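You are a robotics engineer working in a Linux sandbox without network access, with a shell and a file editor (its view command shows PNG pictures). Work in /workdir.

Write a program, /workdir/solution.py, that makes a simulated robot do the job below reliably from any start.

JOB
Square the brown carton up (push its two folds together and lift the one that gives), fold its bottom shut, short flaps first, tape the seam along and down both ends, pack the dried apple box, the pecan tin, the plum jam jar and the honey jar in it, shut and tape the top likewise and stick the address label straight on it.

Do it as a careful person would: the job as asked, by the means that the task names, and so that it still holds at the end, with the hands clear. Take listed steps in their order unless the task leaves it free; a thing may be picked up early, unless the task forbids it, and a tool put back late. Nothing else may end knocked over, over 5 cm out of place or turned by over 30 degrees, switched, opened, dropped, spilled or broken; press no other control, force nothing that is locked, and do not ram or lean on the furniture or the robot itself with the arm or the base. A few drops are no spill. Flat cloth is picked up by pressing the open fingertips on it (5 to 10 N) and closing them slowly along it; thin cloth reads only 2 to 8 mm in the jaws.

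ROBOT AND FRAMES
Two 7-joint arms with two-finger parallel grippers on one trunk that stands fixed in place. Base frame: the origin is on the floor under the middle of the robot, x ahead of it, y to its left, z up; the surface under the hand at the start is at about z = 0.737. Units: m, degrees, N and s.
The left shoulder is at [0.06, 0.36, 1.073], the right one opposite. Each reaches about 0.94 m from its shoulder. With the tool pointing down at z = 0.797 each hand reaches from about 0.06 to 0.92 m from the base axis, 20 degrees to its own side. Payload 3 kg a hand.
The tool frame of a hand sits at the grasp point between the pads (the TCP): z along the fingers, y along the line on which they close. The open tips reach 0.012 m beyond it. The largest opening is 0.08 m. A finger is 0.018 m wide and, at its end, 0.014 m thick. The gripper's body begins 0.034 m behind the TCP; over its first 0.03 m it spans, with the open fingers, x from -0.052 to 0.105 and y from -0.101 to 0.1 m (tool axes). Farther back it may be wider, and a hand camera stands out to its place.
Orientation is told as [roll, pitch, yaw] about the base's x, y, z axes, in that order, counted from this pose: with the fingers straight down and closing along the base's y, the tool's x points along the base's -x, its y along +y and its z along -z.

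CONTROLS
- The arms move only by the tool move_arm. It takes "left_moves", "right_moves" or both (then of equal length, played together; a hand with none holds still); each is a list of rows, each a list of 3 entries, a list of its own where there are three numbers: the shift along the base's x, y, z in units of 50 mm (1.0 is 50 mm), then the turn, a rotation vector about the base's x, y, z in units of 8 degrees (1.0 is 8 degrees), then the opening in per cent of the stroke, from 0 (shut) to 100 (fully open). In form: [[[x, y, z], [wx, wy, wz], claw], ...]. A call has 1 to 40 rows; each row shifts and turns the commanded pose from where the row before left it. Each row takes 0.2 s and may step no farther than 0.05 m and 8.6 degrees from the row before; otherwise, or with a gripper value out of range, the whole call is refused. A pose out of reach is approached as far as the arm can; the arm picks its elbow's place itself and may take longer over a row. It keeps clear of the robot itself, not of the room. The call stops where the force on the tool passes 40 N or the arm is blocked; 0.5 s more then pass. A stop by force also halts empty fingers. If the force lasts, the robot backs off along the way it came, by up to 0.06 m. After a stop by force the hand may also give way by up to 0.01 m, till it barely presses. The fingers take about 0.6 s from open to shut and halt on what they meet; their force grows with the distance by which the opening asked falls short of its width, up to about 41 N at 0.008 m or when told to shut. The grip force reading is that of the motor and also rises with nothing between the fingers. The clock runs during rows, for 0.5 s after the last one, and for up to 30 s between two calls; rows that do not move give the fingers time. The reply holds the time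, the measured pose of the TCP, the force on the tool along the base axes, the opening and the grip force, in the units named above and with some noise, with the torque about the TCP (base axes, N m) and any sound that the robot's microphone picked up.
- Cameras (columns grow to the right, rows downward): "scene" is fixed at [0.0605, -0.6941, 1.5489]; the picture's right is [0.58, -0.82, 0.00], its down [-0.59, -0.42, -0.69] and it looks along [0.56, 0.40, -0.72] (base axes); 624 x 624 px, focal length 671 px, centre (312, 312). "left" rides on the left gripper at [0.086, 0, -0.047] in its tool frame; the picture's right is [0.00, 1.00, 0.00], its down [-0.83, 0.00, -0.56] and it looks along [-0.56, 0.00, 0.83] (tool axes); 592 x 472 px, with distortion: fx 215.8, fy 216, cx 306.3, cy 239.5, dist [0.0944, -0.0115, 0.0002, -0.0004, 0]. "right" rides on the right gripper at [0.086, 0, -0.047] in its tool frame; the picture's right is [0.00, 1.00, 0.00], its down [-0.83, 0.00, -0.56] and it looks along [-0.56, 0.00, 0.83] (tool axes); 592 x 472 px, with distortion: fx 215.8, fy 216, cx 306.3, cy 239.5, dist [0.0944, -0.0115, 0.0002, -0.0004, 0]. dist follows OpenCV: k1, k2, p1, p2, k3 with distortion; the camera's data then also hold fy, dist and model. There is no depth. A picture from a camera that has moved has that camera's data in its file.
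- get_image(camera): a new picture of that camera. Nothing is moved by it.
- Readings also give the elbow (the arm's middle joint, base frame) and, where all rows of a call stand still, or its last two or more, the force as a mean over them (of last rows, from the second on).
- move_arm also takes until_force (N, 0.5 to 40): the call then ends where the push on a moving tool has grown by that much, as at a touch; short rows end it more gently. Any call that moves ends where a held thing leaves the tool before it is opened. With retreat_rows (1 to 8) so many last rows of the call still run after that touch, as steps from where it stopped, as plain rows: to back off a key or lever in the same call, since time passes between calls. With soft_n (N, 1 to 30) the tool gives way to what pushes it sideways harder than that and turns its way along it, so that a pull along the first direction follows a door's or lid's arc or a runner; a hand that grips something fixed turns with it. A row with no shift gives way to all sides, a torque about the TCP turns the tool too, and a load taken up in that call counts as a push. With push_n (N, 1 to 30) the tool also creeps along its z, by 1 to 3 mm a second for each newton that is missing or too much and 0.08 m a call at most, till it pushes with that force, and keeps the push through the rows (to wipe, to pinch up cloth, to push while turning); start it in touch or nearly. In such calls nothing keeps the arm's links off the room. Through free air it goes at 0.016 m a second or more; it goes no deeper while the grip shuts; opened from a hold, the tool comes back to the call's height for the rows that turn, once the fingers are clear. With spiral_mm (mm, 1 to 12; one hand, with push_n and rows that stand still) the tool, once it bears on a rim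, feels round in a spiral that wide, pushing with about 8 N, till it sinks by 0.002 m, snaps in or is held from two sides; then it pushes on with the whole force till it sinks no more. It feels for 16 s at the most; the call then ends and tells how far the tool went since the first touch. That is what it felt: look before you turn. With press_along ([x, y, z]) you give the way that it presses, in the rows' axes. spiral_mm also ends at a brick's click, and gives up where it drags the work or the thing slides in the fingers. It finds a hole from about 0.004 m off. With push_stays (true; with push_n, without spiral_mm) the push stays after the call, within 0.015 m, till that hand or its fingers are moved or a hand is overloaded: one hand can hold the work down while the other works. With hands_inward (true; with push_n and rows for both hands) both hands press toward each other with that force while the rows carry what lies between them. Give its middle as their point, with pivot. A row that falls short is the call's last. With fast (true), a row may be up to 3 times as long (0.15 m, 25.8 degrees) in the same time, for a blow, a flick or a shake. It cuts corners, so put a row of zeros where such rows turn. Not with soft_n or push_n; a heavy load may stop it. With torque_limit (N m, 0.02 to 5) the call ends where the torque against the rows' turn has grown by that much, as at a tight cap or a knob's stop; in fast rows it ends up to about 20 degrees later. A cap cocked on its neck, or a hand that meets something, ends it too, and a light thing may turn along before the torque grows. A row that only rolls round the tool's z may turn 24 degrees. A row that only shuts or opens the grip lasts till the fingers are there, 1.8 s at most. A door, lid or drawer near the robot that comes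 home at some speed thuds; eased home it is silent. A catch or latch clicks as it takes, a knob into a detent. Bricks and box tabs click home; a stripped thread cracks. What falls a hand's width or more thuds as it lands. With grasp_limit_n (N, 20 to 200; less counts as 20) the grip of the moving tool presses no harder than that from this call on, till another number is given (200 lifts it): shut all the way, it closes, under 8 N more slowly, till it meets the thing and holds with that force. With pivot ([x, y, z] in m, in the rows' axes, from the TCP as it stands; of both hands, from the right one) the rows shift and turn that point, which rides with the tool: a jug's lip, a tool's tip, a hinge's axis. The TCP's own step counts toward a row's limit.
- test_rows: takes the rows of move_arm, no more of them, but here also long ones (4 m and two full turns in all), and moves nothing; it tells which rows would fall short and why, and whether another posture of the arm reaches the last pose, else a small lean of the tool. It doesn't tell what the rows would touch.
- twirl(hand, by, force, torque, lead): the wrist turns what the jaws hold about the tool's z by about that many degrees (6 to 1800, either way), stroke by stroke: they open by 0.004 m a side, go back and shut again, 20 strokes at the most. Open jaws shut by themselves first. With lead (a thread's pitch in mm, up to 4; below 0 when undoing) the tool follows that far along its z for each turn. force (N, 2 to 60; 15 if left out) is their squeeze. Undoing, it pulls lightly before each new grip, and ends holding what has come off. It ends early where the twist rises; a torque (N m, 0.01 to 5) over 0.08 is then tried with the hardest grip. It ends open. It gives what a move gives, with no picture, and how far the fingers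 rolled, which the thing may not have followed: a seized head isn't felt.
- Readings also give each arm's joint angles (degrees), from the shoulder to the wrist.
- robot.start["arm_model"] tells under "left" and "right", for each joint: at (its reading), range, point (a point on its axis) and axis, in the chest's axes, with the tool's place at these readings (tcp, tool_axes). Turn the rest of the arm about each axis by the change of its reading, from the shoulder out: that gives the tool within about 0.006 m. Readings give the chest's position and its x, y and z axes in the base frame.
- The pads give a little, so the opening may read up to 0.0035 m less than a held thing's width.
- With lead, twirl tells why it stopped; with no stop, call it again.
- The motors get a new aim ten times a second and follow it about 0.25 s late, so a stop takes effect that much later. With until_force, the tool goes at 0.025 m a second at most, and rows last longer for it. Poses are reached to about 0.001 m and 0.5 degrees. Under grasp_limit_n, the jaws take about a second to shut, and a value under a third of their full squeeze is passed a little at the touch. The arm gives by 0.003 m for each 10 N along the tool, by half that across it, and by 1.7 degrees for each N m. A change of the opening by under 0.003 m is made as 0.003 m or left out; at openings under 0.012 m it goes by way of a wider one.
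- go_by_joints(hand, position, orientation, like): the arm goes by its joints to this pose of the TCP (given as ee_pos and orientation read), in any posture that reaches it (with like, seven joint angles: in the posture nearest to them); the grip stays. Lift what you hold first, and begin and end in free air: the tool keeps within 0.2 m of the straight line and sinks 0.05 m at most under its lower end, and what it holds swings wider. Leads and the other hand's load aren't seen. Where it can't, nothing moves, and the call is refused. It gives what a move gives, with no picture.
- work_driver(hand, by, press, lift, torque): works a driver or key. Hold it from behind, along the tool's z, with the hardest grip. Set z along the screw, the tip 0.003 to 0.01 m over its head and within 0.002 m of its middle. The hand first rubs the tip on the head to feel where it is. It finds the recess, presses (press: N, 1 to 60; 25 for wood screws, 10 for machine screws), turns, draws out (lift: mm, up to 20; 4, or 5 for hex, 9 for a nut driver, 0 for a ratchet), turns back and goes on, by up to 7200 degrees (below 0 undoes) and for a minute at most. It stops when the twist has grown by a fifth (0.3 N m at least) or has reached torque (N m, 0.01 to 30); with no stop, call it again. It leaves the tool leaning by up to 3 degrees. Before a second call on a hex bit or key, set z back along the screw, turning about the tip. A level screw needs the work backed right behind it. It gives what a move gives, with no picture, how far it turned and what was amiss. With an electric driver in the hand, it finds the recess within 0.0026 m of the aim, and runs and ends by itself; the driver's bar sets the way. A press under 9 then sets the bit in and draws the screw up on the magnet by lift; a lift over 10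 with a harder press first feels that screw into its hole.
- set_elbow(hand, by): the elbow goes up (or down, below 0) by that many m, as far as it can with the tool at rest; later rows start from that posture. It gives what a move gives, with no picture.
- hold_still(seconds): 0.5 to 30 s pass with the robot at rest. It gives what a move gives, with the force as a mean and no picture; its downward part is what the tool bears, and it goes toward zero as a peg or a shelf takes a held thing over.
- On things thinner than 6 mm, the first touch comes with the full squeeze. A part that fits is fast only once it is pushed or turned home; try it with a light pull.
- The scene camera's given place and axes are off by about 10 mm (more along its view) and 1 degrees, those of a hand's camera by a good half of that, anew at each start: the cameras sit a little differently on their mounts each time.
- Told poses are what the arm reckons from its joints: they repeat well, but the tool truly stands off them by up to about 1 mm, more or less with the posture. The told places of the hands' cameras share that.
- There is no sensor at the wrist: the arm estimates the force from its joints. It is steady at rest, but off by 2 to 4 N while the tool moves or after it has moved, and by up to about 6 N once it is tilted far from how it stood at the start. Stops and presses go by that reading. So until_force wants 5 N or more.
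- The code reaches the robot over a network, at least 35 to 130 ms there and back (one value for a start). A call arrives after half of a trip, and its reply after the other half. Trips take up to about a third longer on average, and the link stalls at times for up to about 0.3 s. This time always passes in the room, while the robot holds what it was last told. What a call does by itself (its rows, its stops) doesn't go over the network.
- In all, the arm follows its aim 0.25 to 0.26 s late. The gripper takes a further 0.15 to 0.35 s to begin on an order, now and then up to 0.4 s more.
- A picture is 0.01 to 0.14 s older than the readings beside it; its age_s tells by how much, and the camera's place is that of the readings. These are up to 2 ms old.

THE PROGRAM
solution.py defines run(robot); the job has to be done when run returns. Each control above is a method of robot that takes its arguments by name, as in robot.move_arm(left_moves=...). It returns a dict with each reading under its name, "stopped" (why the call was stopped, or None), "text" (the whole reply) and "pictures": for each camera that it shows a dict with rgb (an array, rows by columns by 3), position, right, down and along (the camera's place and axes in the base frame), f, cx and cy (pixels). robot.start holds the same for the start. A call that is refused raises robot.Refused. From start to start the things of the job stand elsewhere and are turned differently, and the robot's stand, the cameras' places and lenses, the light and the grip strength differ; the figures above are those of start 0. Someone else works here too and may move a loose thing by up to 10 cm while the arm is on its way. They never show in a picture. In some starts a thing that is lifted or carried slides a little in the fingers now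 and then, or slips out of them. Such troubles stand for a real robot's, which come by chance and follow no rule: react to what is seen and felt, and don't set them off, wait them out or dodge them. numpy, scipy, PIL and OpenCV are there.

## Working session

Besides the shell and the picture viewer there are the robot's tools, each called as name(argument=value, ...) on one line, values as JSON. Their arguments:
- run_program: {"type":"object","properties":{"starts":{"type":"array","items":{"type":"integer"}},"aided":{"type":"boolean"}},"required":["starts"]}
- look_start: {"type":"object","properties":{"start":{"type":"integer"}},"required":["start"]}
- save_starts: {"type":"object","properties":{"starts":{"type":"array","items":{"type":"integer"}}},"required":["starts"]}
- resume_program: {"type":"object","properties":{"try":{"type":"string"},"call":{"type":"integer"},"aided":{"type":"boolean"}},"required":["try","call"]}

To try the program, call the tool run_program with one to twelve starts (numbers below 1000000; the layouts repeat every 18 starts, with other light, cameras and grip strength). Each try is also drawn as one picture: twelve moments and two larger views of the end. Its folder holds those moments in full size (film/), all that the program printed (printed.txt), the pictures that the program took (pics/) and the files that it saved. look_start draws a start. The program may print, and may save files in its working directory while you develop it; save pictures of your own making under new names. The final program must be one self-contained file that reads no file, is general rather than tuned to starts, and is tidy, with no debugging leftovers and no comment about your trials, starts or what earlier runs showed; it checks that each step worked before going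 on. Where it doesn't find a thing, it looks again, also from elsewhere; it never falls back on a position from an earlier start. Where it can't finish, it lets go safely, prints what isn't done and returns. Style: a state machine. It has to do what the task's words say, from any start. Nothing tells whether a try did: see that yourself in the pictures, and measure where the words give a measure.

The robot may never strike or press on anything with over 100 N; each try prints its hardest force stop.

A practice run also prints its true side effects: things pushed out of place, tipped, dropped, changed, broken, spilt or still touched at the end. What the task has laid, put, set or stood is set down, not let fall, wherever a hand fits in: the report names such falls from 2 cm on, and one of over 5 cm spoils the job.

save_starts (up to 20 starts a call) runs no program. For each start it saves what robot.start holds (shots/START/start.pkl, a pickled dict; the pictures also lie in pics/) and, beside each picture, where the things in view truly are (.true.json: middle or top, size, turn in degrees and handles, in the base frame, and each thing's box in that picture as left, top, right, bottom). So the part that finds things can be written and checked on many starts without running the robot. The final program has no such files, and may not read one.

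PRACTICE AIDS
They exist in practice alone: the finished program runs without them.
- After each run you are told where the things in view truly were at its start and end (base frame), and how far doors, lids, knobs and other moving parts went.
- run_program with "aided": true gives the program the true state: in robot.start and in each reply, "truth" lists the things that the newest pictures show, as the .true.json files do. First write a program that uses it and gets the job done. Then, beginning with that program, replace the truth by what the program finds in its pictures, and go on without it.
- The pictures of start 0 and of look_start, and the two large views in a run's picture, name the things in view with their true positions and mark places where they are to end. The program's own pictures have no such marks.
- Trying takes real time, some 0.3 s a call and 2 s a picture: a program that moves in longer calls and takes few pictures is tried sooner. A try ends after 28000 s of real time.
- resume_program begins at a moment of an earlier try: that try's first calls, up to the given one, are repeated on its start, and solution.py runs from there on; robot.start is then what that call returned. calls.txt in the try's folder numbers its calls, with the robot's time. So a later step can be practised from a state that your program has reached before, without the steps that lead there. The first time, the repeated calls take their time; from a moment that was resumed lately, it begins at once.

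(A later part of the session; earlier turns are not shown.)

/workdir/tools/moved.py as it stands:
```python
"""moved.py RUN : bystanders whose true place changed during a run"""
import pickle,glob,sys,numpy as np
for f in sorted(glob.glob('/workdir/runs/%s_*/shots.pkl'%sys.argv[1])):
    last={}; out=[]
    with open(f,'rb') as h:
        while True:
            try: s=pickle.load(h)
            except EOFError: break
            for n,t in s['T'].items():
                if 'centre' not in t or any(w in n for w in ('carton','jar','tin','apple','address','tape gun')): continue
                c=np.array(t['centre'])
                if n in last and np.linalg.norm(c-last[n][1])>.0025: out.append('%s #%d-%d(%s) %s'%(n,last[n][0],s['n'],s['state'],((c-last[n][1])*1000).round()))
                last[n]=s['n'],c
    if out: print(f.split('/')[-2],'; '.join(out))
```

```bash
cd /workdir && ls runs | tail -20 && grep -E "SLIP|see tape|TROUBLE|hand_over|turn_gun" runs/074_*/log.txt | cut -c1-220 | head -80
```

```text
072_start1009
072_start1011
072_start1022
072_start1032
072_start1035
072_start1043
072_start1058
073_start1009
073_start1022
073_start1026
073_start1028
073_start1031
073_start1032
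073_start1033
073_start1036
073_start1038
073_start1042
074_start1022
074_start1023
074_start1033
runs/074_start1022/log.txt:   see tape gun 0.625,-0.694,359.181 trust 0.84 shape0 err 2,1 0.2 
runs/074_start1022/log.txt:   see tape gun 0.625,-0.694,359.163 trust 0.86 shape0 err 2,1 0.2 
runs/074_start1022/log.txt:   see tape gun 0.624,-0.693,-0.536 trust 0.79 shape0 err 2,2 0.5 
runs/074_start1022/log.txt:   see tape gun 0.621,-0.694,-0.993 trust 0.80 shape0 err -1,1 0.0 
runs/074_start1022/log.txt:SLIP h 0.24
runs/074_start1022/log.txt:   see tape gun 0.582,-0.909,320.425 trust 0.23 shape0 err 35,43 -1.6 
runs/074_start1022/log.txt:   see tape gun 0.581,-0.908,317.913 trust 0.29 shape0 err 34,43 -4.1 
runs/074_start1022/log.txt:   see tape gun 0.410,-0.390,36.000 trust 0.19 shape1 err -137,562 74.0 
runs/074_start1022/log.txt:   see tape gun 0.370,-0.400,60.000 trust 0.19 shape1 err -177,552 -82.0 
runs/074_start1022/log.txt:   see tape gun 0.408,-0.039,149.651 trust 0.19 shape1 err -139,913 7.7 
runs/074_start1022/log.txt:   see tape gun 0.407,-0.046,153.599 trust 0.21 shape1 err -139,906 11.6 
runs/074_start1022/log.txt:   see tape gun 0.395,-0.020,134.735 trust 0.23 shape1 err -151,932 -7.3 
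runs/074_start1022/log.txt:TROUBLE lay_out the tape gun is nowhere to be seen
runs/074_start1022/log.txt:   see tape gun 0.586,-0.899,319.492 trust 0.23 shape0 err 36,42 -1.5 
runs/074_start1022/log.txt:   see tape gun 0.586,-0.898,317.105 trust 0.28 shape0 err 36,43 -3.9 
runs/074_start1022/log.txt:   see tape gun 0.420,-0.350,8.000 trust 0.20 shape1 err -130,591 47.0 
runs/074_start1022/log.txt:   see tape gun 0.360,-0.400,56.000 trust 0.19 shape1 err -190,541 -85.0 
runs/074_start1022/log.txt:   see tape gun 0.407,-0.281,254.132 trust 0.21 shape1 err -143,660 -66.9 
runs/074_start1022/log.txt:   see tape gun 0.366,-0.250,236.833 trust 0.23 shape1 err -184,691 -84.2 
runs/074_start1022/log.txt:   see tape gun 0.403,-0.065,161.452 trust 0.19 shape1 err -147,876 20.5 
runs/074_start1022/log.txt:TROUBLE lay_out the tape gun is nowhere to be seen
runs/074_start1022/log.txt:   see tape gun 0.555,-0.930,318.923 trust 0.29 shape1 err 2,0 -0.1 
runs/074_start1022/log.txt:   see tape gun 0.590,-0.889,315.846 trust 0.28 shape0 err 37,42 -3.2 
runs/074_start1022/log.txt:   see tape gun 0.430,-0.350,8.000 trust 0.20 shape1 err -123,581 49.0 
runs/074_start1022/log.txt:   see tape gun 0.380,-0.390,48.000 trust 0.19 shape1 err -173,541 89.0 
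runs/074_start1022/log.txt:   see tape gun 0.409,-0.036,148.011 trust 0.19 shape1 err -144,895 9.0 
runs/074_start1022/log.txt:   see tape gun 0.452,0.007,23.199 trust 0.23 shape1 err -101,938 64.2 
runs/074_start1022/log.txt:   see tape gun 0.404,-0.070,164.054 trust 0.18 shape1 err -149,861 25.1 
runs/074_start1022/log.txt:TROUBLE lay_out the tape gun is nowhere to be seen
runs/074_start1022/log.txt:   see tape gun 0.559,-0.920,317.502 trust 0.32 shape1 err 1,-0 -0.5 
runs/074_start1022/log.txt:   see tape gun 0.595,-0.879,314.458 trust 0.28 shape0 err 37,41 -3.5 
runs/074_start1022/log.txt:   see tape gun 0.420,-0.350,4.000 trust 0.20 shape1 err -137,570 46.0 
runs/074_start1022/log.txt:   see tape gun 0.557,-0.389,160.536 trust 0.18 shape1 err -1,531 22.5 
runs/074_start1022/log.txt:   see tape gun 0.407,-0.281,254.089 trust 0.23 shape1 err -151,639 -63.9 
runs/074_start1022/log.txt:   see tape gun 0.409,-0.042,151.507 trust 0.21 shape1 err -149,878 13.5 
runs/074_start1022/log.txt:   see tape gun 0.403,-0.042,149.990 trust 0.19 shape1 err -155,878 12.0 
runs/074_start1022/log.txt:TROUBLE lay_out the tape gun is nowhere to be seen
runs/074_start1023/log.txt:   see tape gun 0.805,-0.684,12.941 trust 0.88 shape0  
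runs/074_start1023/log.txt:   see tape gun 0.804,-0.684,12.929 trust 0.88 shape0  
runs/074_start1023/log.txt:   see tape gun 0.806,-0.681,12.518 trust 0.86 shape0 err 1,1 -0.5 
runs/074_start1023/log.txt:   see tape gun 0.807,-0.681,12.231 trust 0.82 shape0 err 2,1 -0.8 
runs/074_start1023/log.txt:SLIP h 0.19
runs/074_start1023/log.txt:   see tape gun 0.849,-0.684,35.973 trust 0.91 shape0 err 2,-0 -0.0 
runs/074_start1023/log.txt:TROUBLE lay_out the right hand did not get where it was sent
runs/074_start1023/log.txt:   see tape gun 0.848,-0.683,35.874 trust 0.87 shape0 err 1,1 -0.1 
runs/074_start1023/log.txt:TROUBLE lay_out the right hand did not get where it was sent
runs/074_start1023/log.txt:   see tape gun 0.848,-0.684,36.000 trust 0.85 shape0 err 1,1 -0.0 
runs/074_start1023/log.txt:TROUBLE lay_out the right hand did not get where it was sent
runs/074_start1023/log.txt:   see tape gun 0.848,-0.683,36.191 trust 0.87 shape0 err 0,1 0.2 
runs/074_start1023/log.txt:TROUBLE lay_out the right hand did not get where it was sent
runs/074_start1033/log.txt:   see tape gun 0.664,-0.523,23.309 trust 0.81 shape0 err -2,-1 0.3 
runs/074_start1033/log.txt:   see tape gun 0.664,-0.523,23.301 trust 0.81 shape0 err -2,-2 0.3 
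runs/074_start1033/log.txt:   see tape gun 0.666,-0.520,23.348 trust 0.70 shape0 err -0,1 0.3 
runs/074_start1033/log.txt:   see tape gun 0.664,-0.521,22.893 trust 0.82 shape0 err -2,-0 -0.1 
runs/074_start1033/log.txt:SLIP h 0.22
runs/074_start1033/log.txt:   see tape gun 0.736,-0.705,361.398 trust 0.44 shape1 err 22,-15 4.4 
runs/074_start1033/log.txt:   see tape gun 0.733,-0.708,358.673 trust 0.40 shape1 err 19,-17 1.7 
runs/074_start1033/log.txt:   see tape gun 0.544,-0.216,112.664 trust 0.22 shape1 err -170,475 -64.3 
runs/074_start1033/log.txt:   see tape gun 0.589,-0.169,218.449 trust 0.18 shape1 err -125,522 41.4 
runs/074_start1033/log.txt:   see tape gun 0.479,-0.099,178.901 trust 0.21 shape1 err -234,592 1.9 
runs/074_start1033/log.txt:   see tape gun 0.433,-0.068,75.792 trust 0.24 shape1 err -280,623 78.8 
runs/074_start1033/log.txt:   see tape gun 0.478,-0.089,236.450 trust 0.22 shape1 err -236,602 59.5 
runs/074_start1033/log.txt:TROUBLE lay_out the tape gun is nowhere to be seen
runs/074_start1033/log.txt:   see tape gun 0.733,-0.707,360.678 trust 0.38 shape1 err 19,-16 3.7 
runs/074_start1033/log.txt:   see tape gun 0.734,-0.709,0.247 trust 0.43 shape1 err 20,-18 3.2 
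runs/074_start1033/log.txt:   see tape gun 0.544,-0.216,112.478 trust 0.22 shape1 err -170,474 -64.5 
runs/074_start1033/log.txt:   see tape gun 0.850,-0.179,59.836 trust 0.21 shape1 err 136,512 62.8 
runs/074_start1033/log.txt:   see tape gun 0.479,-0.099,178.003 trust 0.20 shape1 err -235,592 1.0 
runs/074_start1033/log.txt:   see tape gun 0.432,-0.069,62.457 trust 0.24 shape1 err -282,621 65.5 
runs/074_start1033/log.txt:   see tape gun 0.478,-0.089,236.994 trust 0.21 shape1 err -236,602 60.0 
runs/074_start1033/log.txt:TROUBLE lay_out the tape gun is nowhere to be seen
runs/074_start1033/log.txt:   see tape gun 0.734,-0.708,360.115 trust 0.41 shape1 err 20,-17 3.1 
runs/074_start1033/log.txt:   see tape gun 0.733,-0.708,356.871 trust 0.43 shape1 err 19,-18 -0.1 
runs/074_start1033/log.txt:   see tape gun 0.544,-0.216,112.476 trust 0.19 shape1 err -170,475 -64.5 
runs/074_start1033/log.txt:   see tape gun 0.621,-0.268,85.653 trust 0.16 shape1 err -92,423 88.7 
runs/074_start1033/log.txt:   see tape gun 0.870,-0.170,9.640 trust 0.21 shape1 err 156,521 12.6 
runs/074_start1033/log.txt:   see tape gun 0.435,-0.066,56.959 trust 0.22 shape1 err -279,625 60.0 
runs/074_start1033/log.txt:   see tape gun 0.478,-0.089,236.493 trust 0.22 shape1 err -236,602 59.5 
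runs/074_start1033/log.txt:TROUBLE lay_out the tape gun is nowhere to be seen
runs/074_start1033/log.txt:   see tape gun 0.734,-0.707,360.599 trust 0.46 shape1 err 20,-16 3.6 
```

```bash
cd /workdir && wc -l src/*.py && cat exp/gundrop.py && cat tools/build.sh && cat tools/sum.sh
```

```text
    87 src/a_base.py
    59 src/b_shapes.py
   271 src/c_vision.py
   154 src/d_things.py
   161 src/e_poses.py
   220 src/f_plan.py
   108 src/g_arms.py
   354 src/h_worker.py
   725 src/i_job.py
   109 src/z_dev.py
  2248 total

def lay_out(self):
    A = self.arms; T = self.room.table; rng = np.random.default_rng(int(1e5 * T) + self.visits['lay_out'])
    self.locate(GUN)
    self.take(GUN, "right", gun_grasp)
    f = self.held["right"][1]
    if is_tipped(GUN, f):
        self.turn_gun_over(); self.park("left"); self.put("right", self.gun_place.pose); return "lay_out"
    if norm((f.pose - self.gun_place.pose)[:2]) > .02:
        self.put("right", self.gun_place.pose); return "lay_out"
    if self.visits['lay_out'] > 11: self.put("right", self.gun_place.pose); raise SystemExit
    h = rng.uniform(.06, .25); p = A.pose("right")
    A.move({"right": [raised(p, h)]})
    A.claw["right"] = 45
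    A.call("move_arm", right_moves=[[[0, 0, .5], [0, 0, 0], 45]] * 4)
    log('SLIP h %.2f' % (h + .06)); A.aim["right"] = A.pose("right"); self.recover()
    return "lay_out"
Job.lay_out = lay_out; _wrap('lay_out')
#!/bin/bash
# build.sh final | build.sh dev [STOP=state] [MAXT=n] [from=rundir:state[:k]]
cd /workdir; cat src/[a-y]_*.py | grep -v '#DEV' > solution.py
[ "$1" = final ] && exit
cat src/[a-y]_*.py > solution.py
cat src/z_dev.py >> solution.py; shift
for a in "$@"; do case $a in
 STOP=*) echo "STOP='${a#STOP=}'" >> solution.py;;
 MAXT=*) echo $a >> solution.py;;
 +*) cat ${a#+} >> solution.py;;
 from=*) IFS=: read d s k <<< "${a#from=}"; l=$(grep " $s " runs/$d/states.txt | sed -n "${k:-1}p"); set -- $l; echo "RESUME=($1,'$2','$3')" >> solution.py; echo resume $d call $1;;
esac; done
python3 -c "import ast;ast.parse(open('solution.py').read())"
#!/bin/bash
# sum.sh run : troubles and ends per start
for d in /workdir/runs/$1_start*; do echo "## ${d##*_}: $(grep -E '^END' $d/log.txt)"; grep -B1 -E '^(TROUBLE|CRASH)' $d/log.txt | grep -v '^--' | sed -E 's/ \(the readings.*//; s/; the commanded.*//' | cut -c1-${W:-200}; done
grep -H -E 'leant|was blocked' /workdir/runs/$1_start*/log.txt | sed 's/.*_start//' | sed -E "s# (M[-0-9.,]+|[a-z]+-?[0-9]+|c[-0-9,]+)\b##g" | cut -c1-150 | head -12
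python3 /workdir/tools/moved.py $1 | cut -c1-300
```

```bash
cd /workdir && cat src/a_base.py src/b_shapes.py src/c_vision.py src/d_things.py
```

```text
"""Erect, pack, tape and label a brown carton with two arms.

The job is a state machine (class Job). Things are found with the two hand cameras
by fitting simple solid models to their outlines; the cameras' mounts are first
calibrated on the flat carton. Units: metres, degrees, newtons.
"""
import contextlib
import itertools

import cv2
import numpy as np
from scipy.spatial.transform import Rotation

# --------------------------------------------------------------------------- geometry

X, Y, Z = np.eye(3)
DOWN = np.diag([-1.0, 1.0, -1.0])
HANDS = ("left", "right")
SIDE = {"left": 1, "right": -1}


def vec(*values):
    return np.array(values, float)


def unit(v):
    return np.asarray(v, float) / np.linalg.norm(v)


def norm(v):
    return float(np.linalg.norm(v))


def cos(degrees):
    return np.cos(np.radians(degrees))


def sin(degrees):
    return np.sin(np.radians(degrees))


def heading(yaw):
    return vec(cos(yaw), sin(yaw), 0)


def bearing(v):
    return float(np.degrees(np.arctan2(v[1], v[0])))


def wrap(degrees, period=360):
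    return (degrees + period / 2) % period - period / 2


def rot(axis, degrees):
    x, y, z = unit(axis)
    k = np.array([[0, -z, y], [z, 0, -x], [-y, x, 0]])
    return np.eye(3) + sin(degrees) * k + (1 - cos(degrees)) * k @ k


def rotvec(matrix):
    return Rotation.from_matrix(matrix).as_rotvec(degrees=True)


def matrix(rotation_vector):
    return cv2.Rodrigues(np.radians(rotation_vector))[0]


def tool(z, x):
    """Tool axes with the fingers along z and the camera's side as near x as it can be."""
    z = unit(z)
    x = unit(x - z * (z @ x))
    return np.array([x, np.cross(z, x), z]).T


def leaning(toward, degrees):
    """The direction that leans from straight down toward a level direction."""
    return toward * sin(degrees) - Z * cos(degrees)


class Trouble(Exception):
    """A step could not be done."""


class FellShort(Trouble):
    """A hand did not get where it was sent."""


# --------------------------------------------------------------------------- solid models
# A solid is a list of convex parts, each an array of two rings of corners.

LENGTH, WIDTH, BOARD, FLAP = 0.24, 0.17, 0.004, 0.0865
LONG_WALL, SHORT_WALL = 0.101, 0.093
LONG_SLOT, SHORT_SLOT = 0.001, 0.004


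def slab(corner, a, b, c):
    ring = np.array([corner, corner + a, corner + a + b, corner + b])
    return np.array([ring, ring + c])


def block(length, width, height, x=0.0, y=0.0, z=0.0):
    return slab(vec(x - length / 2, y - width / 2, z), X * length, Y * width, Z * height)


def drum(radius, height, x=0.0, y=0.0, z=0.0):
    turn = np.arange(0, 360, 18)
    ring = np.stack([x + radius * cos(turn), y + radius * sin(turn), z + 0 * turn], 1)
    return np.array([ring, ring + Z * height])


def resting(solid, axes=np.eye(3)):
    """The solid turned by axes and shifted so that it rests on z = 0."""
    solid = [part @ axes.T for part in solid]
    lowest = min(part[..., 2].min() for part in solid)
    return [part - Z * lowest for part in solid]


def placed(solid, pose, height):
    """The solid at pose = (x, y, yaw) on a level at that height."""
    axes = rot(Z, pose[2])
    return [part @ axes.T + vec(pose[0], pose[1], height) for part in solid]


def carton(shear=90, lower=(0, 0, 0, 0), upper=(0, 0, 0, 0)):
    """The carton with its seam along x. Flap angles go right, far, left, near; 90 is shut."""
    long_side, short_side = X * LENGTH, heading(shear) * WIDTH
    corner = -(long_side + short_side) / 2
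    solid = []
    for i, side in enumerate((long_side, short_side, -long_side, -short_side)):
        height, slot = (SHORT_WALL, SHORT_SLOT) if i % 2 else (LONG_WALL, LONG_SLOT)
        along = unit(side)
        out = vec(along[1], -along[0], 0)
        solid.append(slab(corner - Z * height / 2, side, Z * height, out * BOARD))
        for end, angle in ((-Z, lower[i]), (Z, upper[i])):
            face = out * cos(angle) + end * sin(angle)
            hinge = corner + along * slot + end * height / 2 + (out - face) * BOARD / 2
            reach = (end * cos(angle) - out * sin(angle)) * FLAP
            solid.append(slab(hinge, side - 2 * slot * along, reach, face * BOARD))
        corner = corner + side
    return solid


def lying_carton(shear):
    return resting(carton(shear), rot(X, 90))


# --------------------------------------------------------------------------- pictures

CAMERA_AT = vec(0.086, 0, -0.047)
CAMERA_AXES = rot(Y, -34.1) @ rot(Z, 90)
USUAL_TABLE = 0.74


def hues(rgb):
    """Log red/green and log blue/green: the colour without its brightness."""
    level = np.log(rgb + 4.0)
    return level[..., ::2] - level[..., 1:2]


def commonest(hue):
    if len(hue) < 100:
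        raise Trouble("the table and the carton are not in view")
    close = np.linalg.norm(hue[::5, None] - hue, axis=2) < 0.06
    return np.median(hue[close[close.sum(1).argmax()]], 0)


class Camera:
    """What is learnt about one hand camera: its mount's error, its colour cast and how it shows table and card."""

    def __init__(self):
        self.mount = np.zeros(6)
        self.gain = np.ones(3, np.float32)
        self.table_hue = self.card_hue = None

    def balance(self, samples):
        """Learn the colours from samples that are mostly table and card."""
        hue = hues(samples[samples.mean(1) > 55])
        warmth = hue @ vec(0.4, -0.92)
        card, table = commonest(hue[warmth > 0.26]), commonest(hue[warmth < 0.1])
        cast = vec(0.57 * card[0] - 0.115, 0.2 * (card[1] + table[1]) + 0.06)
        self.gain = np.exp(-np.float32([cast[0], 0, cast[1]]))
        self.table_hue, self.card_hue = table - cast, card - cast


class View:
    """One undistorted picture of a hand camera, sorted into colours."""

    def __init__(self, camera, picture, hand_pose, opening):
        self.camera = camera
        self.told_place = np.array(picture["position"], float)
        told = np.array([picture[k] for k in ("right", "down", "along")], float).T
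        self.told_axes = Rotation.from_matrix(told).as_matrix()
        self.focal = vec(picture["f"], picture.get("fy", picture["f"]))
        self.centre = vec(picture["cx"], picture["cy"])
        lens = np.array([[self.focal[0], 0, self.centre[0]], [0, self.focal[1], self.centre[1]], [0, 0, 1]])
        raw = np.asarray(picture["rgb"], np.float32)
        self.size = raw.shape[1::-1]
        maps = cv2.initUndistortRectifyMap(lens, vec(*picture.get("dist", [0] * 5)), None, lens, self.size, cv2.CV_32F)
        rgb = np.clip(cv2.remap(raw, *maps, cv2.INTER_CUBIC), 0, 255)
        framed = cv2.erode(cv2.remap(np.ones(raw.shape[:2], np.uint8), *maps, cv2.INTER_NEAREST), np.ones((5, 5)))
        self.valid = (framed > 0) & ~self.cover(self.fingers(hand_pose, opening))
        if camera.table_hue is None:
            pixels = self.project(grid(span(0.6, 0.2, 0.01), span(-0.2, 0.45, 0.01), [USUAL_TABLE]))
            camera.balance(self.lookup(cv2.blur(rgb, (5, 5)), pixels)[self.lookup(self.valid, pixels)])
        self.rgb = rgb * camera.gain
        self.colours = self.sort_colours()

    @staticmethod
    def fingers(hand_pose, opening):
        place, axes = hand_pose
        parts = []
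        for s in (1, -1):
            rings = [[(x, s * (opening / 2 + y), z) for x in (-0.016, 0.016) for y in (-0.006, thick)]
                     for z, thick in ((0.019, 0.021), (-0.05, 0.04))]
            parts.append(np.array(rings) @ axes.T + place)
        return parts

    def sort_colours(self):
        sharp, soft = (cv2.GaussianBlur(self.rgb, (0, 0), blur) for blur in (0.8, 2.5))
        table, card = self.camera.table_hue, self.camera.card_hue
        off_table, off_card = (np.linalg.norm(hues(sharp) - hue, axis=2) for hue in (table, card))
        plain = self.valid & ((off_table < 0.06) | (off_card < 0.1))
        level = np.percentile(sharp.mean(2)[plain], 70) if plain.sum() > 2000 else 135.0

        def polar(rgb):
            a, b = np.moveaxis(hues(rgb), 2, 0)
            return np.degrees(np.arctan2(b, a)), np.hypot(a, b), rgb.mean(2) / level

        def tinted(image, first, last, weakest, darkest):
            return ((image[0] - first) % 360 < last - first) & (image[1] > weakest) & (image[2] > darkest)

        sharp, soft = polar(sharp), polar(soft)
        _, strength, light = sharp
        white = (strength < np.minimum(0.2, 1.5 * off_table)) & (light > min(1.2, 205 / level))
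        cream = tinted(soft, -112, -62, 0.12, min(1.25, 200 / level))
        colours = {
            "table": (off_table < 0.15) & (light > 0.3) & (light < 1.5) & ~white,
            "card": tinted(sharp, bearing(card) - 18, bearing(card) + 18, 0.52 * norm(card), 0.15)
            & (strength < norm(card) + 0.31),
            "orange": tinted(sharp, -95, -42, max(0.68, norm(card) + 0.22), 0.15),
            "red": tinted(sharp, -45, 40, 0.5, 0.25) | tinted(sharp, -58, -45, 0.9, 0.25),
            "green": tinted(sharp, -172, -108, 0.3, 0.09) & (off_table > 0.2),
            "blue": tinted(sharp, 100, 165, 0.36, 0.15) & (off_table > 0.2),
            "plum": tinted(sharp, -20, 48, 0.5, 0.09),
            "pink": tinted(soft, -52, 30, 0.1, 0.85) & (soft[1] < 0.6),
            "cream": cream,
            "white": white,
            "paper": white | (strength < np.minimum(0.2, 0.8 * off_table)) & (light > 0.75),
            "dark": light < 0.55,
        }
        return {name: mask & self.valid for name, mask in colours.items()}

    def into(self, solid):
        """Within an open carton, let its shaded card stand in for the table."""
        shade = self.cover(solid) & self.mask("dark") & self.mask("not green blue plum")
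        self.colours["table"] |= shade
        self.colours["orange"] &= ~shade

    def mask(self, names):
        """Pixels of any of the named colours; 'not' before them gives all others."""
        words = names.split()
        hit = np.any([self.colours[w] for w in words if w != "not"], axis=0)
        return self.valid & ~hit if words[0] == "not" else hit

    def pose(self):
        mount = self.camera.mount
        return self.told_place + self.told_axes @ mount[:3], self.told_axes @ matrix(mount[3:])

    def project(self, points):
        place, axes = self.pose()
        local = (points - place) @ axes
        return local[..., :2] / np.maximum(local[..., 2:], 0.01) * self.focal + self.centre

    def cover(self, solid):
        """The pixels that the solid would cover."""
        image = np.zeros(self.size[::-1], np.uint8)
        for part in solid:
            corners = np.round(16 * self.project(part.reshape(-1, 3))).astype(np.int32)
            cv2.fillConvexPoly(image, cv2.convexHull(corners), 1, shift=4)
        return image > 0

    def lookup(self, image, pixels):
        """The image's values at these pixels, zero outside it."""
        x, y = np.moveaxis(np.rint(pixels).astype(np.int32), -1, 0)
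        inside = (x >= 0) & (y >= 0) & (x < self.size[0]) & (y < self.size[1])
        return (image[y * inside, x * inside].T * inside.T).T


# --------------------------------------------------------------------------- model fitting

def corners_of(solid):
    return np.concatenate([part.reshape(-1, 3) for part in solid])


def outline(view, solid, spacing=5.0):
    """Points of the solid's outline: (corner, corner, share) each, their pixels and outward normals."""
    first, second, start = [], [], 0
    for part in solid:
        k = part.shape[1]
        ring = np.arange(k) + start
        first += [ring, ring + k, ring]
        second += [np.roll(ring, -1), np.roll(ring, -1) + k, ring + k]
        start += 2 * k
    first, second = np.concatenate(first), np.concatenate(second)
    corners = corners_of(solid)
    flat = view.project(corners)
    run = flat[second] - flat[first]
    length = np.linalg.norm(run, axis=1)
    count = np.clip(np.round(length / spacing), 0, 60).astype(int)
    edge = np.repeat(np.arange(len(count)), count)
    share = ((np.arange(len(edge)) - np.repeat(np.cumsum(count) - count, count) + 0.5) / count[edge])[:, None]
    pixels = view.project(corners[first[edge]] * (1 - share) + corners[second[edge]] * share)
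    normals = run[edge, ::-1] * (1, -1) / length[edge, None]
    free = np.ones((2, len(edge)), bool)
    probes = np.array([pixels + 0.05 * normals, pixels - 0.05 * normals])
    for part in solid:
        hull = cv2.convexHull(view.project(part.reshape(-1, 3)).astype(np.float32))[:, 0].astype(float)
        inward = (np.roll(hull, -1, 0) - hull)[:, ::-1] * (-1, 1)
        free &= ~(probes @ inward.T > (hull * inward).sum(1)).all(2)
    normals *= np.where(free[0], 1, -1)[:, None]
    cover = view.cover(solid)
    keep = (free[0] ^ free[1]) & view.lookup(view.valid & ~cover, pixels + 4 * normals)
    keep &= view.lookup(view.valid & cover, pixels - 4 * normals)
    return (first[edge][keep], second[edge][keep], share[keep]), pixels[keep], normals[keep]


def find_edges(view, pixels, normals, inner, outer, reach):
    """How far along each normal the inner colours give way to the outer ones (nan: nowhere)."""
    if not len(pixels):
        return np.zeros(0)
    steps = np.arange(-reach - 5, reach + 6)
    lines = pixels[:, None] + steps[None, :, None] * normals[:, None]
    is_in, is_out = (view.lookup(view.mask(names), lines).astype(float) for names in (inner, outer))
    at = np.arange(5, len(steps) - 5)
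    score = sum(is_in[:, at - k] for k in range(1, 5)) * sum(is_out[:, at + k] for k in range(1, 5)) / 16
    best = (score - 0.2 * (steps[at] / reach) ** 2).argmax(1)
    rows = np.arange(len(pixels))
    near = lines[rows[:, None], best[:, None] + np.arange(1, 10)].astype(np.float32)
    profile = cv2.remap(view.rgb, near[..., 0], near[..., 1], cv2.INTER_LINEAR)
    inside, outside = profile[:, :2].mean(1), profile[:, -2:].mean(1)
    grey = outside / (np.linalg.norm(outside, axis=1, keepdims=True) + 1e-6)
    change = inside - outside
    change -= 0.85 * grey * (change * grey).sum(1, keepdims=True)
    drop = np.maximum(-np.diff((profile * change[:, None]).sum(2)), 0) ** 2
    fine = (drop * (np.arange(8) - 3.5)).sum(1) / (drop.sum(1) + 1e-6)
    return np.where(score[rows, best] >= 0.5, steps[at][best] + fine, np.nan)


def fit(views, model, guess, slack, inner, outer="table", reaches=(10, 5, 3)):
    """Adjust the numbers of a model, each within about its slack, to the outlines in the views.

    Returns them and the share of the outline that was found where the model has it.
    """
    guess, slack = np.array(guess, float), np.array(slack, float)
    shift = np.zeros(len(guess))
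    for reach in reaches:
        solid = model(guess + shift * slack)
        marks, total = [], 0
        for view in views:
            (i, j, share), pixels, normals = outline(view, solid)
            offset = find_edges(view, pixels, normals, inner, outer, reach)
            ok = np.isfinite(offset)
            total += len(ok)
            marks.append((view, i[ok], j[ok], share[ok], normals[ok], (pixels * normals).sum(1)[ok] + offset[ok]))

        def misses(s):
            corners = corners_of(model(guess + s * slack))
            return np.concatenate([(v.project(corners[i] * (1 - t) + corners[j] * t) * n).sum(1) - seen
                                   for v, i, j, t, n, seen in marks])

        here = misses(shift)
        slope = np.array([(misses(shift + 0.01 * e) - here) / 0.01 for e in np.eye(len(shift))]).T
        for scale in np.geomspace(reach / 2, max(0.6, reach / 6), 6):
            weighted = slope.T / (1 + (here / scale) ** 2)
            shift -= np.linalg.solve(weighted @ slope + 2 * np.eye(len(shift)), weighted @ here + 2 * shift)
            here = misses(shift)
    fit.debug = here  #DEV
    return guess + shift * slack, (np.abs(here) < 1.5).sum() / max(total, 20)


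def scores(views, probes, poses, height):
    """How well each pose (x, y, yaw) puts the probes (points, colours, weight) on their colours."""
    total = np.zeros(len(poses))
    c, s = cos(poses[:, 2:]), sin(poses[:, 2:])
    for points, names, weight in probes:
        x, y, z = np.asarray(points, float).reshape(-1, 3).T
        world = np.stack([poses[:, :1] + c * x - s * y, poses[:, 1:2] + s * x + c * y, height + z + 0 * c], -1)
        hits = seen = 0
        for view in views:
            code = view.lookup(view.valid + view.mask(names).astype(np.uint8), view.project(world))
            hits, seen = hits + (code > 1).sum(1), seen + (code > 0).sum(1)
        total += weight * hits / np.maximum(seen, 0.7 * len(x))
    return total


def grid(*axes):
    return np.stack(np.meshgrid(*axes, indexing="ij"), -1).reshape(-1, len(axes)).astype(float)


def span(middle, half, step):
    return middle + np.arange(-round(half / step), round(half / step) + 1) * step


def search(views, probes, poses, height):
    score = scores(views, probes, poses, height)
    return poses[score.argmax()], score.max()


def frame(length, width, z, count=5):
    """Points round a rectangle."""
    along, across = np.linspace(-1, 1, count) * 0.8, (-1, 1)
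    return np.vstack([grid(along, across, [0]), grid(across, along, [0])]) * (length / 2, width / 2, 0) + Z * z


def circle(radius, z):
    return drum(radius, 0, z=z)[0, ::2]


# --------------------------------------------------------------------------- the things

class Shape:
    """One way that a thing can rest: its solid, the blocks that bound it and the colours on and round it."""

    def __init__(self, solid, probes, turns, inner, outer="table", bounds=None):
        self.solid, self.probes, self.turns = solid, probes, turns
        self.inner, self.outer, self.bounds = inner, outer, bounds or solid
        self.size = np.ptp(corners_of(solid), axis=0)

    def find(self, views, table, places):
        """The best match among the places (x, y, 0) on a table of that height."""
        first = scores(views, self.probes[:2], places, table)
        poses = (places[np.argsort(-first)[:500], None] + grid([0], [0], self.turns)).reshape(-1, 3)
        score, matches = scores(views, self.probes, poses, table), []
        while len(matches) < 4 and score.max() >= (0.45 if matches else 0):
            guess = poses[score.argmax()]
            pose, edges = fit(views, lambda p: placed(self.solid, p, table), guess, (0.01, 0.01, 8),
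                              self.inner, self.outer)
            met = [scores(views, [probe], pose[None], table)[0] for probe in self.probes]
            weakest = min(share / probe[2] for share, probe in zip(met, self.probes) if probe[2] > 0.25)
            matches.append(Found(self, pose, table, (0.6 * sum(met) + 0.4 * edges) * min(1, 0.7 + weakest)))
            score[np.linalg.norm((poses - guess)[:, :2], axis=1) < 0.05] = 0
        return max(matches, key=lambda match: match.trust)


class Frame:
    """A level frame on the table."""

    def __init__(self, pose, table):
        self.pose, self.yaw = vec(*pose[:3]), pose[2]
        self.origin, self.axes = vec(pose[0], pose[1], table), rot(Z, pose[2])

    def at(self, x, y, z):
        return self.origin + self.axes @ vec(x, y, z)

    def moved(self, along):
        return Frame([*self.at(along, 0, 0)[:2], self.yaw], self.origin[2])

    def __call__(self, *poses):
        """These tool poses, given in this frame, in the base frame."""
        return [(self.origin + self.axes @ place, self.axes @ axes) for place, axes in poses]

    def local(self, points):
        return (points - self.origin) @ self.axes


class Found(Frame):
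    """Where a thing was seen, and how far the pictures bear that out (0 to 1)."""

    def __init__(self, shape, pose, table, trust):
        super().__init__(pose, table)
        self.shape, self.trust = shape, trust
        self.blocks = placed(shape.bounds, pose, table)


def box_shape(length, width, height, colour):
    probes = [(frame(length - 0.012, width - 0.008, height - 0.004), colour, 0.4),
              (grid(span(0, 0.04, 0.01), (-0.01, 0.01), [height / 2]), colour + " white", 0.3),
              (frame(length + 0.04, width + 0.04, height / 2), "not " + colour, 0.3)]
    bounds = [block(length + 0.005, width + 0.005, height)]
    return Shape([block(length, width, height)], probes, range(0, 180, 10), "not table card", bounds=bounds)


def jar_shape(top):
    probes = [(np.vstack([circle(0.008, JAR_HEIGHT), circle(0.016, JAR_HEIGHT)]), top, 0.5),
              (circle(0.02, JAR_HEIGHT / 2), "not table", 0.2),
              (circle(0.042, JAR_HEIGHT), "not white " + top, 0.3)]
    bounds = [drum(JAR_RADIUS + 0.004, JAR_HEIGHT)]
    return Shape([drum(JAR_RADIUS, JAR_HEIGHT)], probes, [0], "not table", bounds=bounds)


def lying_jar_shape(colour):
    probes = [(frame(0.044, 0.036, JAR_RADIUS), colour, 0.4), (circle(0.012, JAR_RADIUS), colour + " white cream", 0.3),
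              (circle(0.052, JAR_RADIUS), "not " + colour, 0.3)]
    solid = resting([drum(JAR_RADIUS, JAR_HEIGHT, z=-JAR_HEIGHT / 2)], rot(Y, 90))
    return Shape(solid, probes, range(0, 180, 10), "not table", bounds=[block(0.062, 0.056, 2 * JAR_RADIUS)])


def gun_shape():
    """The origin is the middle of the roll; x points to the nose."""
    handle = block(0.127, 0.021, 0.027, -0.1255, -0.027, 0.016)
    probes = [(circle(0.02, 0.057), "red", 0.3), (circle(0.047, 0.056), "orange", 0.3),
              (grid(span(-0.13, 0.05, 0.01), [-0.027], [0.04]), "red", 0.4)]
    bounds = [drum(0.058, 0.058), handle, block(0.08, 0.06, 0.058, 0.08, -0.045)]
    return Shape([drum(0.054, 0.049, z=0.006), handle], probes, range(0, 360, 4), "orange red", bounds=bounds)


def overturned_gun_shape():
    """The tape gun with its side plate up, which hides half of the roll."""
    handle = block(0.127, 0.021, 0.027, -0.1255, 0.027, 0.01)
    rim = circle(0.045, 0.052)
    probes = [(rim, "not table", 0.15), (rim, "orange", 0.05), (rim[rim[:, 1] < -0.02], "orange", 0.26),
              (grid(span(-0.135, 0.04, 0.01), [0.027], [0.033]), "red", 0.3),
              (grid(span(-0.01, 0.05, 0.025), (0.005, 0.03), [0.057]), "not orange red", 0.26)]
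    bounds = [drum(0.058, 0.062), handle, block(0.08, 0.06, 0.07, 0.08, 0.045)]
    solid = [drum(0.054, 0.049, z=0.004), handle, block(0.11, 0.058, 0.002, -0.022, 0.016, 0.054)]
    return Shape(solid, probes, range(0, 360, 4), "not table", bounds=bounds)


def label_shape():
    """The label on its feeder; x points from its free end into the feeder."""
    probes = [(frame(0.104, 0.068, FEEDER_HEIGHT), "white", 0.5),
              (frame(0.14, 0.1, FEEDER_HEIGHT), "table dark card", 0.5)]
    return Shape([block(0.115, 0.077, 0.001, z=FEEDER_HEIGHT)], probes, range(-72, 73, 6), "white", "table dark card",
                 [block(0.142, 0.12, FEEDER_HEIGHT + 0.003, 0.014)])


def laid_label_shape():
    probes = [(frame(0.104, 0.068, 0), "white", 0.5), (frame(0.14, 0.1, 0), "not white", 0.5)]
    return Shape([block(0.115, 0.077, 0.001)], probes, range(-90, 90, 6), "white", "not white")


def leaflet_shape():
    """The origin is the middle of its lower edge; x points to where it leans."""
    up = vec(sin(28), 0, cos(28))
    across = span(0, 0.2, 0.025)
    probes = [(grid([0], (-0.02, 0, 0.02), [0]) + up * 0.015, "paper", 0.05),
              (grid([-0.015], (-0.02, 0, 0.02), [0]), "table card", 0.05),
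              (np.vstack([grid([0], across, [0]) + up * rise for rise in (0.015, 0.04)]), "paper", 0.4),
              (grid([-0.015], across, [0]), "table card", 0.3),
              (grid([0.01], (-0.25, -0.235, 0.235, 0.25), [0]), "not paper", 0.2)]
    board, with_stand = (slab(-Y * 0.211, Y * 0.422, up * 0.3, np.cross(Y, up) * depth) for depth in (0.003, 0.17))
    return Shape([board], probes, range(-45, 46, 3), "paper", bounds=[with_stand])


JAR_RADIUS, JAR_HEIGHT, FEEDER_HEIGHT = 0.0255, 0.057, 0.075
APPLES, PECANS, JAM, HONEY = GOODS = ("dried apple box", "pecan tin", "plum jam jar", "honey jar")
CARTON, GUN, LABEL, LEAFLET = "carton", "tape gun", "address label", "leaflet"
SHAPES = {
    APPLES: [box_shape(0.105, 0.052, 0.034, "green"), box_shape(0.105, 0.034, 0.052, "green")],
    PECANS: [box_shape(0.09, 0.054, 0.03, "blue"), box_shape(0.09, 0.03, 0.054, "blue")],
    JAM: [jar_shape("pink"), lying_jar_shape("plum"), jar_shape("plum")],
    HONEY: [jar_shape("cream"), lying_jar_shape("orange"), jar_shape("orange")],
    GUN: [gun_shape(), overturned_gun_shape()],
    LABEL: [label_shape()],
    LEAFLET: [leaflet_shape()],
}
LAID_LABEL = laid_label_shape()


def table_outline(views, table):
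    """The corners of the table's top: it lies where the most of its colour and the least of others is seen."""
    xs, ys, poses, score = span(0.75, 0.6, 0.01), span(-0.2, 0.9, 0.01), [], []
    says = [1.0 * view.mask("table") - view.mask("not table paper card") for view in views]
    for yaw in range(-20, 21):
        cells = grid(xs, ys, [table]) @ rot(Z, yaw).T
        votes = np.sign(sum(view.lookup(say, view.project(cells)) for view, say in zip(views, says)))
        score.append(cv2.blur(votes.reshape(len(xs), -1), (121, 71), borderType=cv2.BORDER_CONSTANT).ravel())
        poses.append(cells + Z * (yaw - table))
    pose = np.array(poses)[score > np.max(score) - 0.006].mean(0)
    return placed([block(0.695, 1.2, 1.0, z=-0.5)], pose, table)[0]
```

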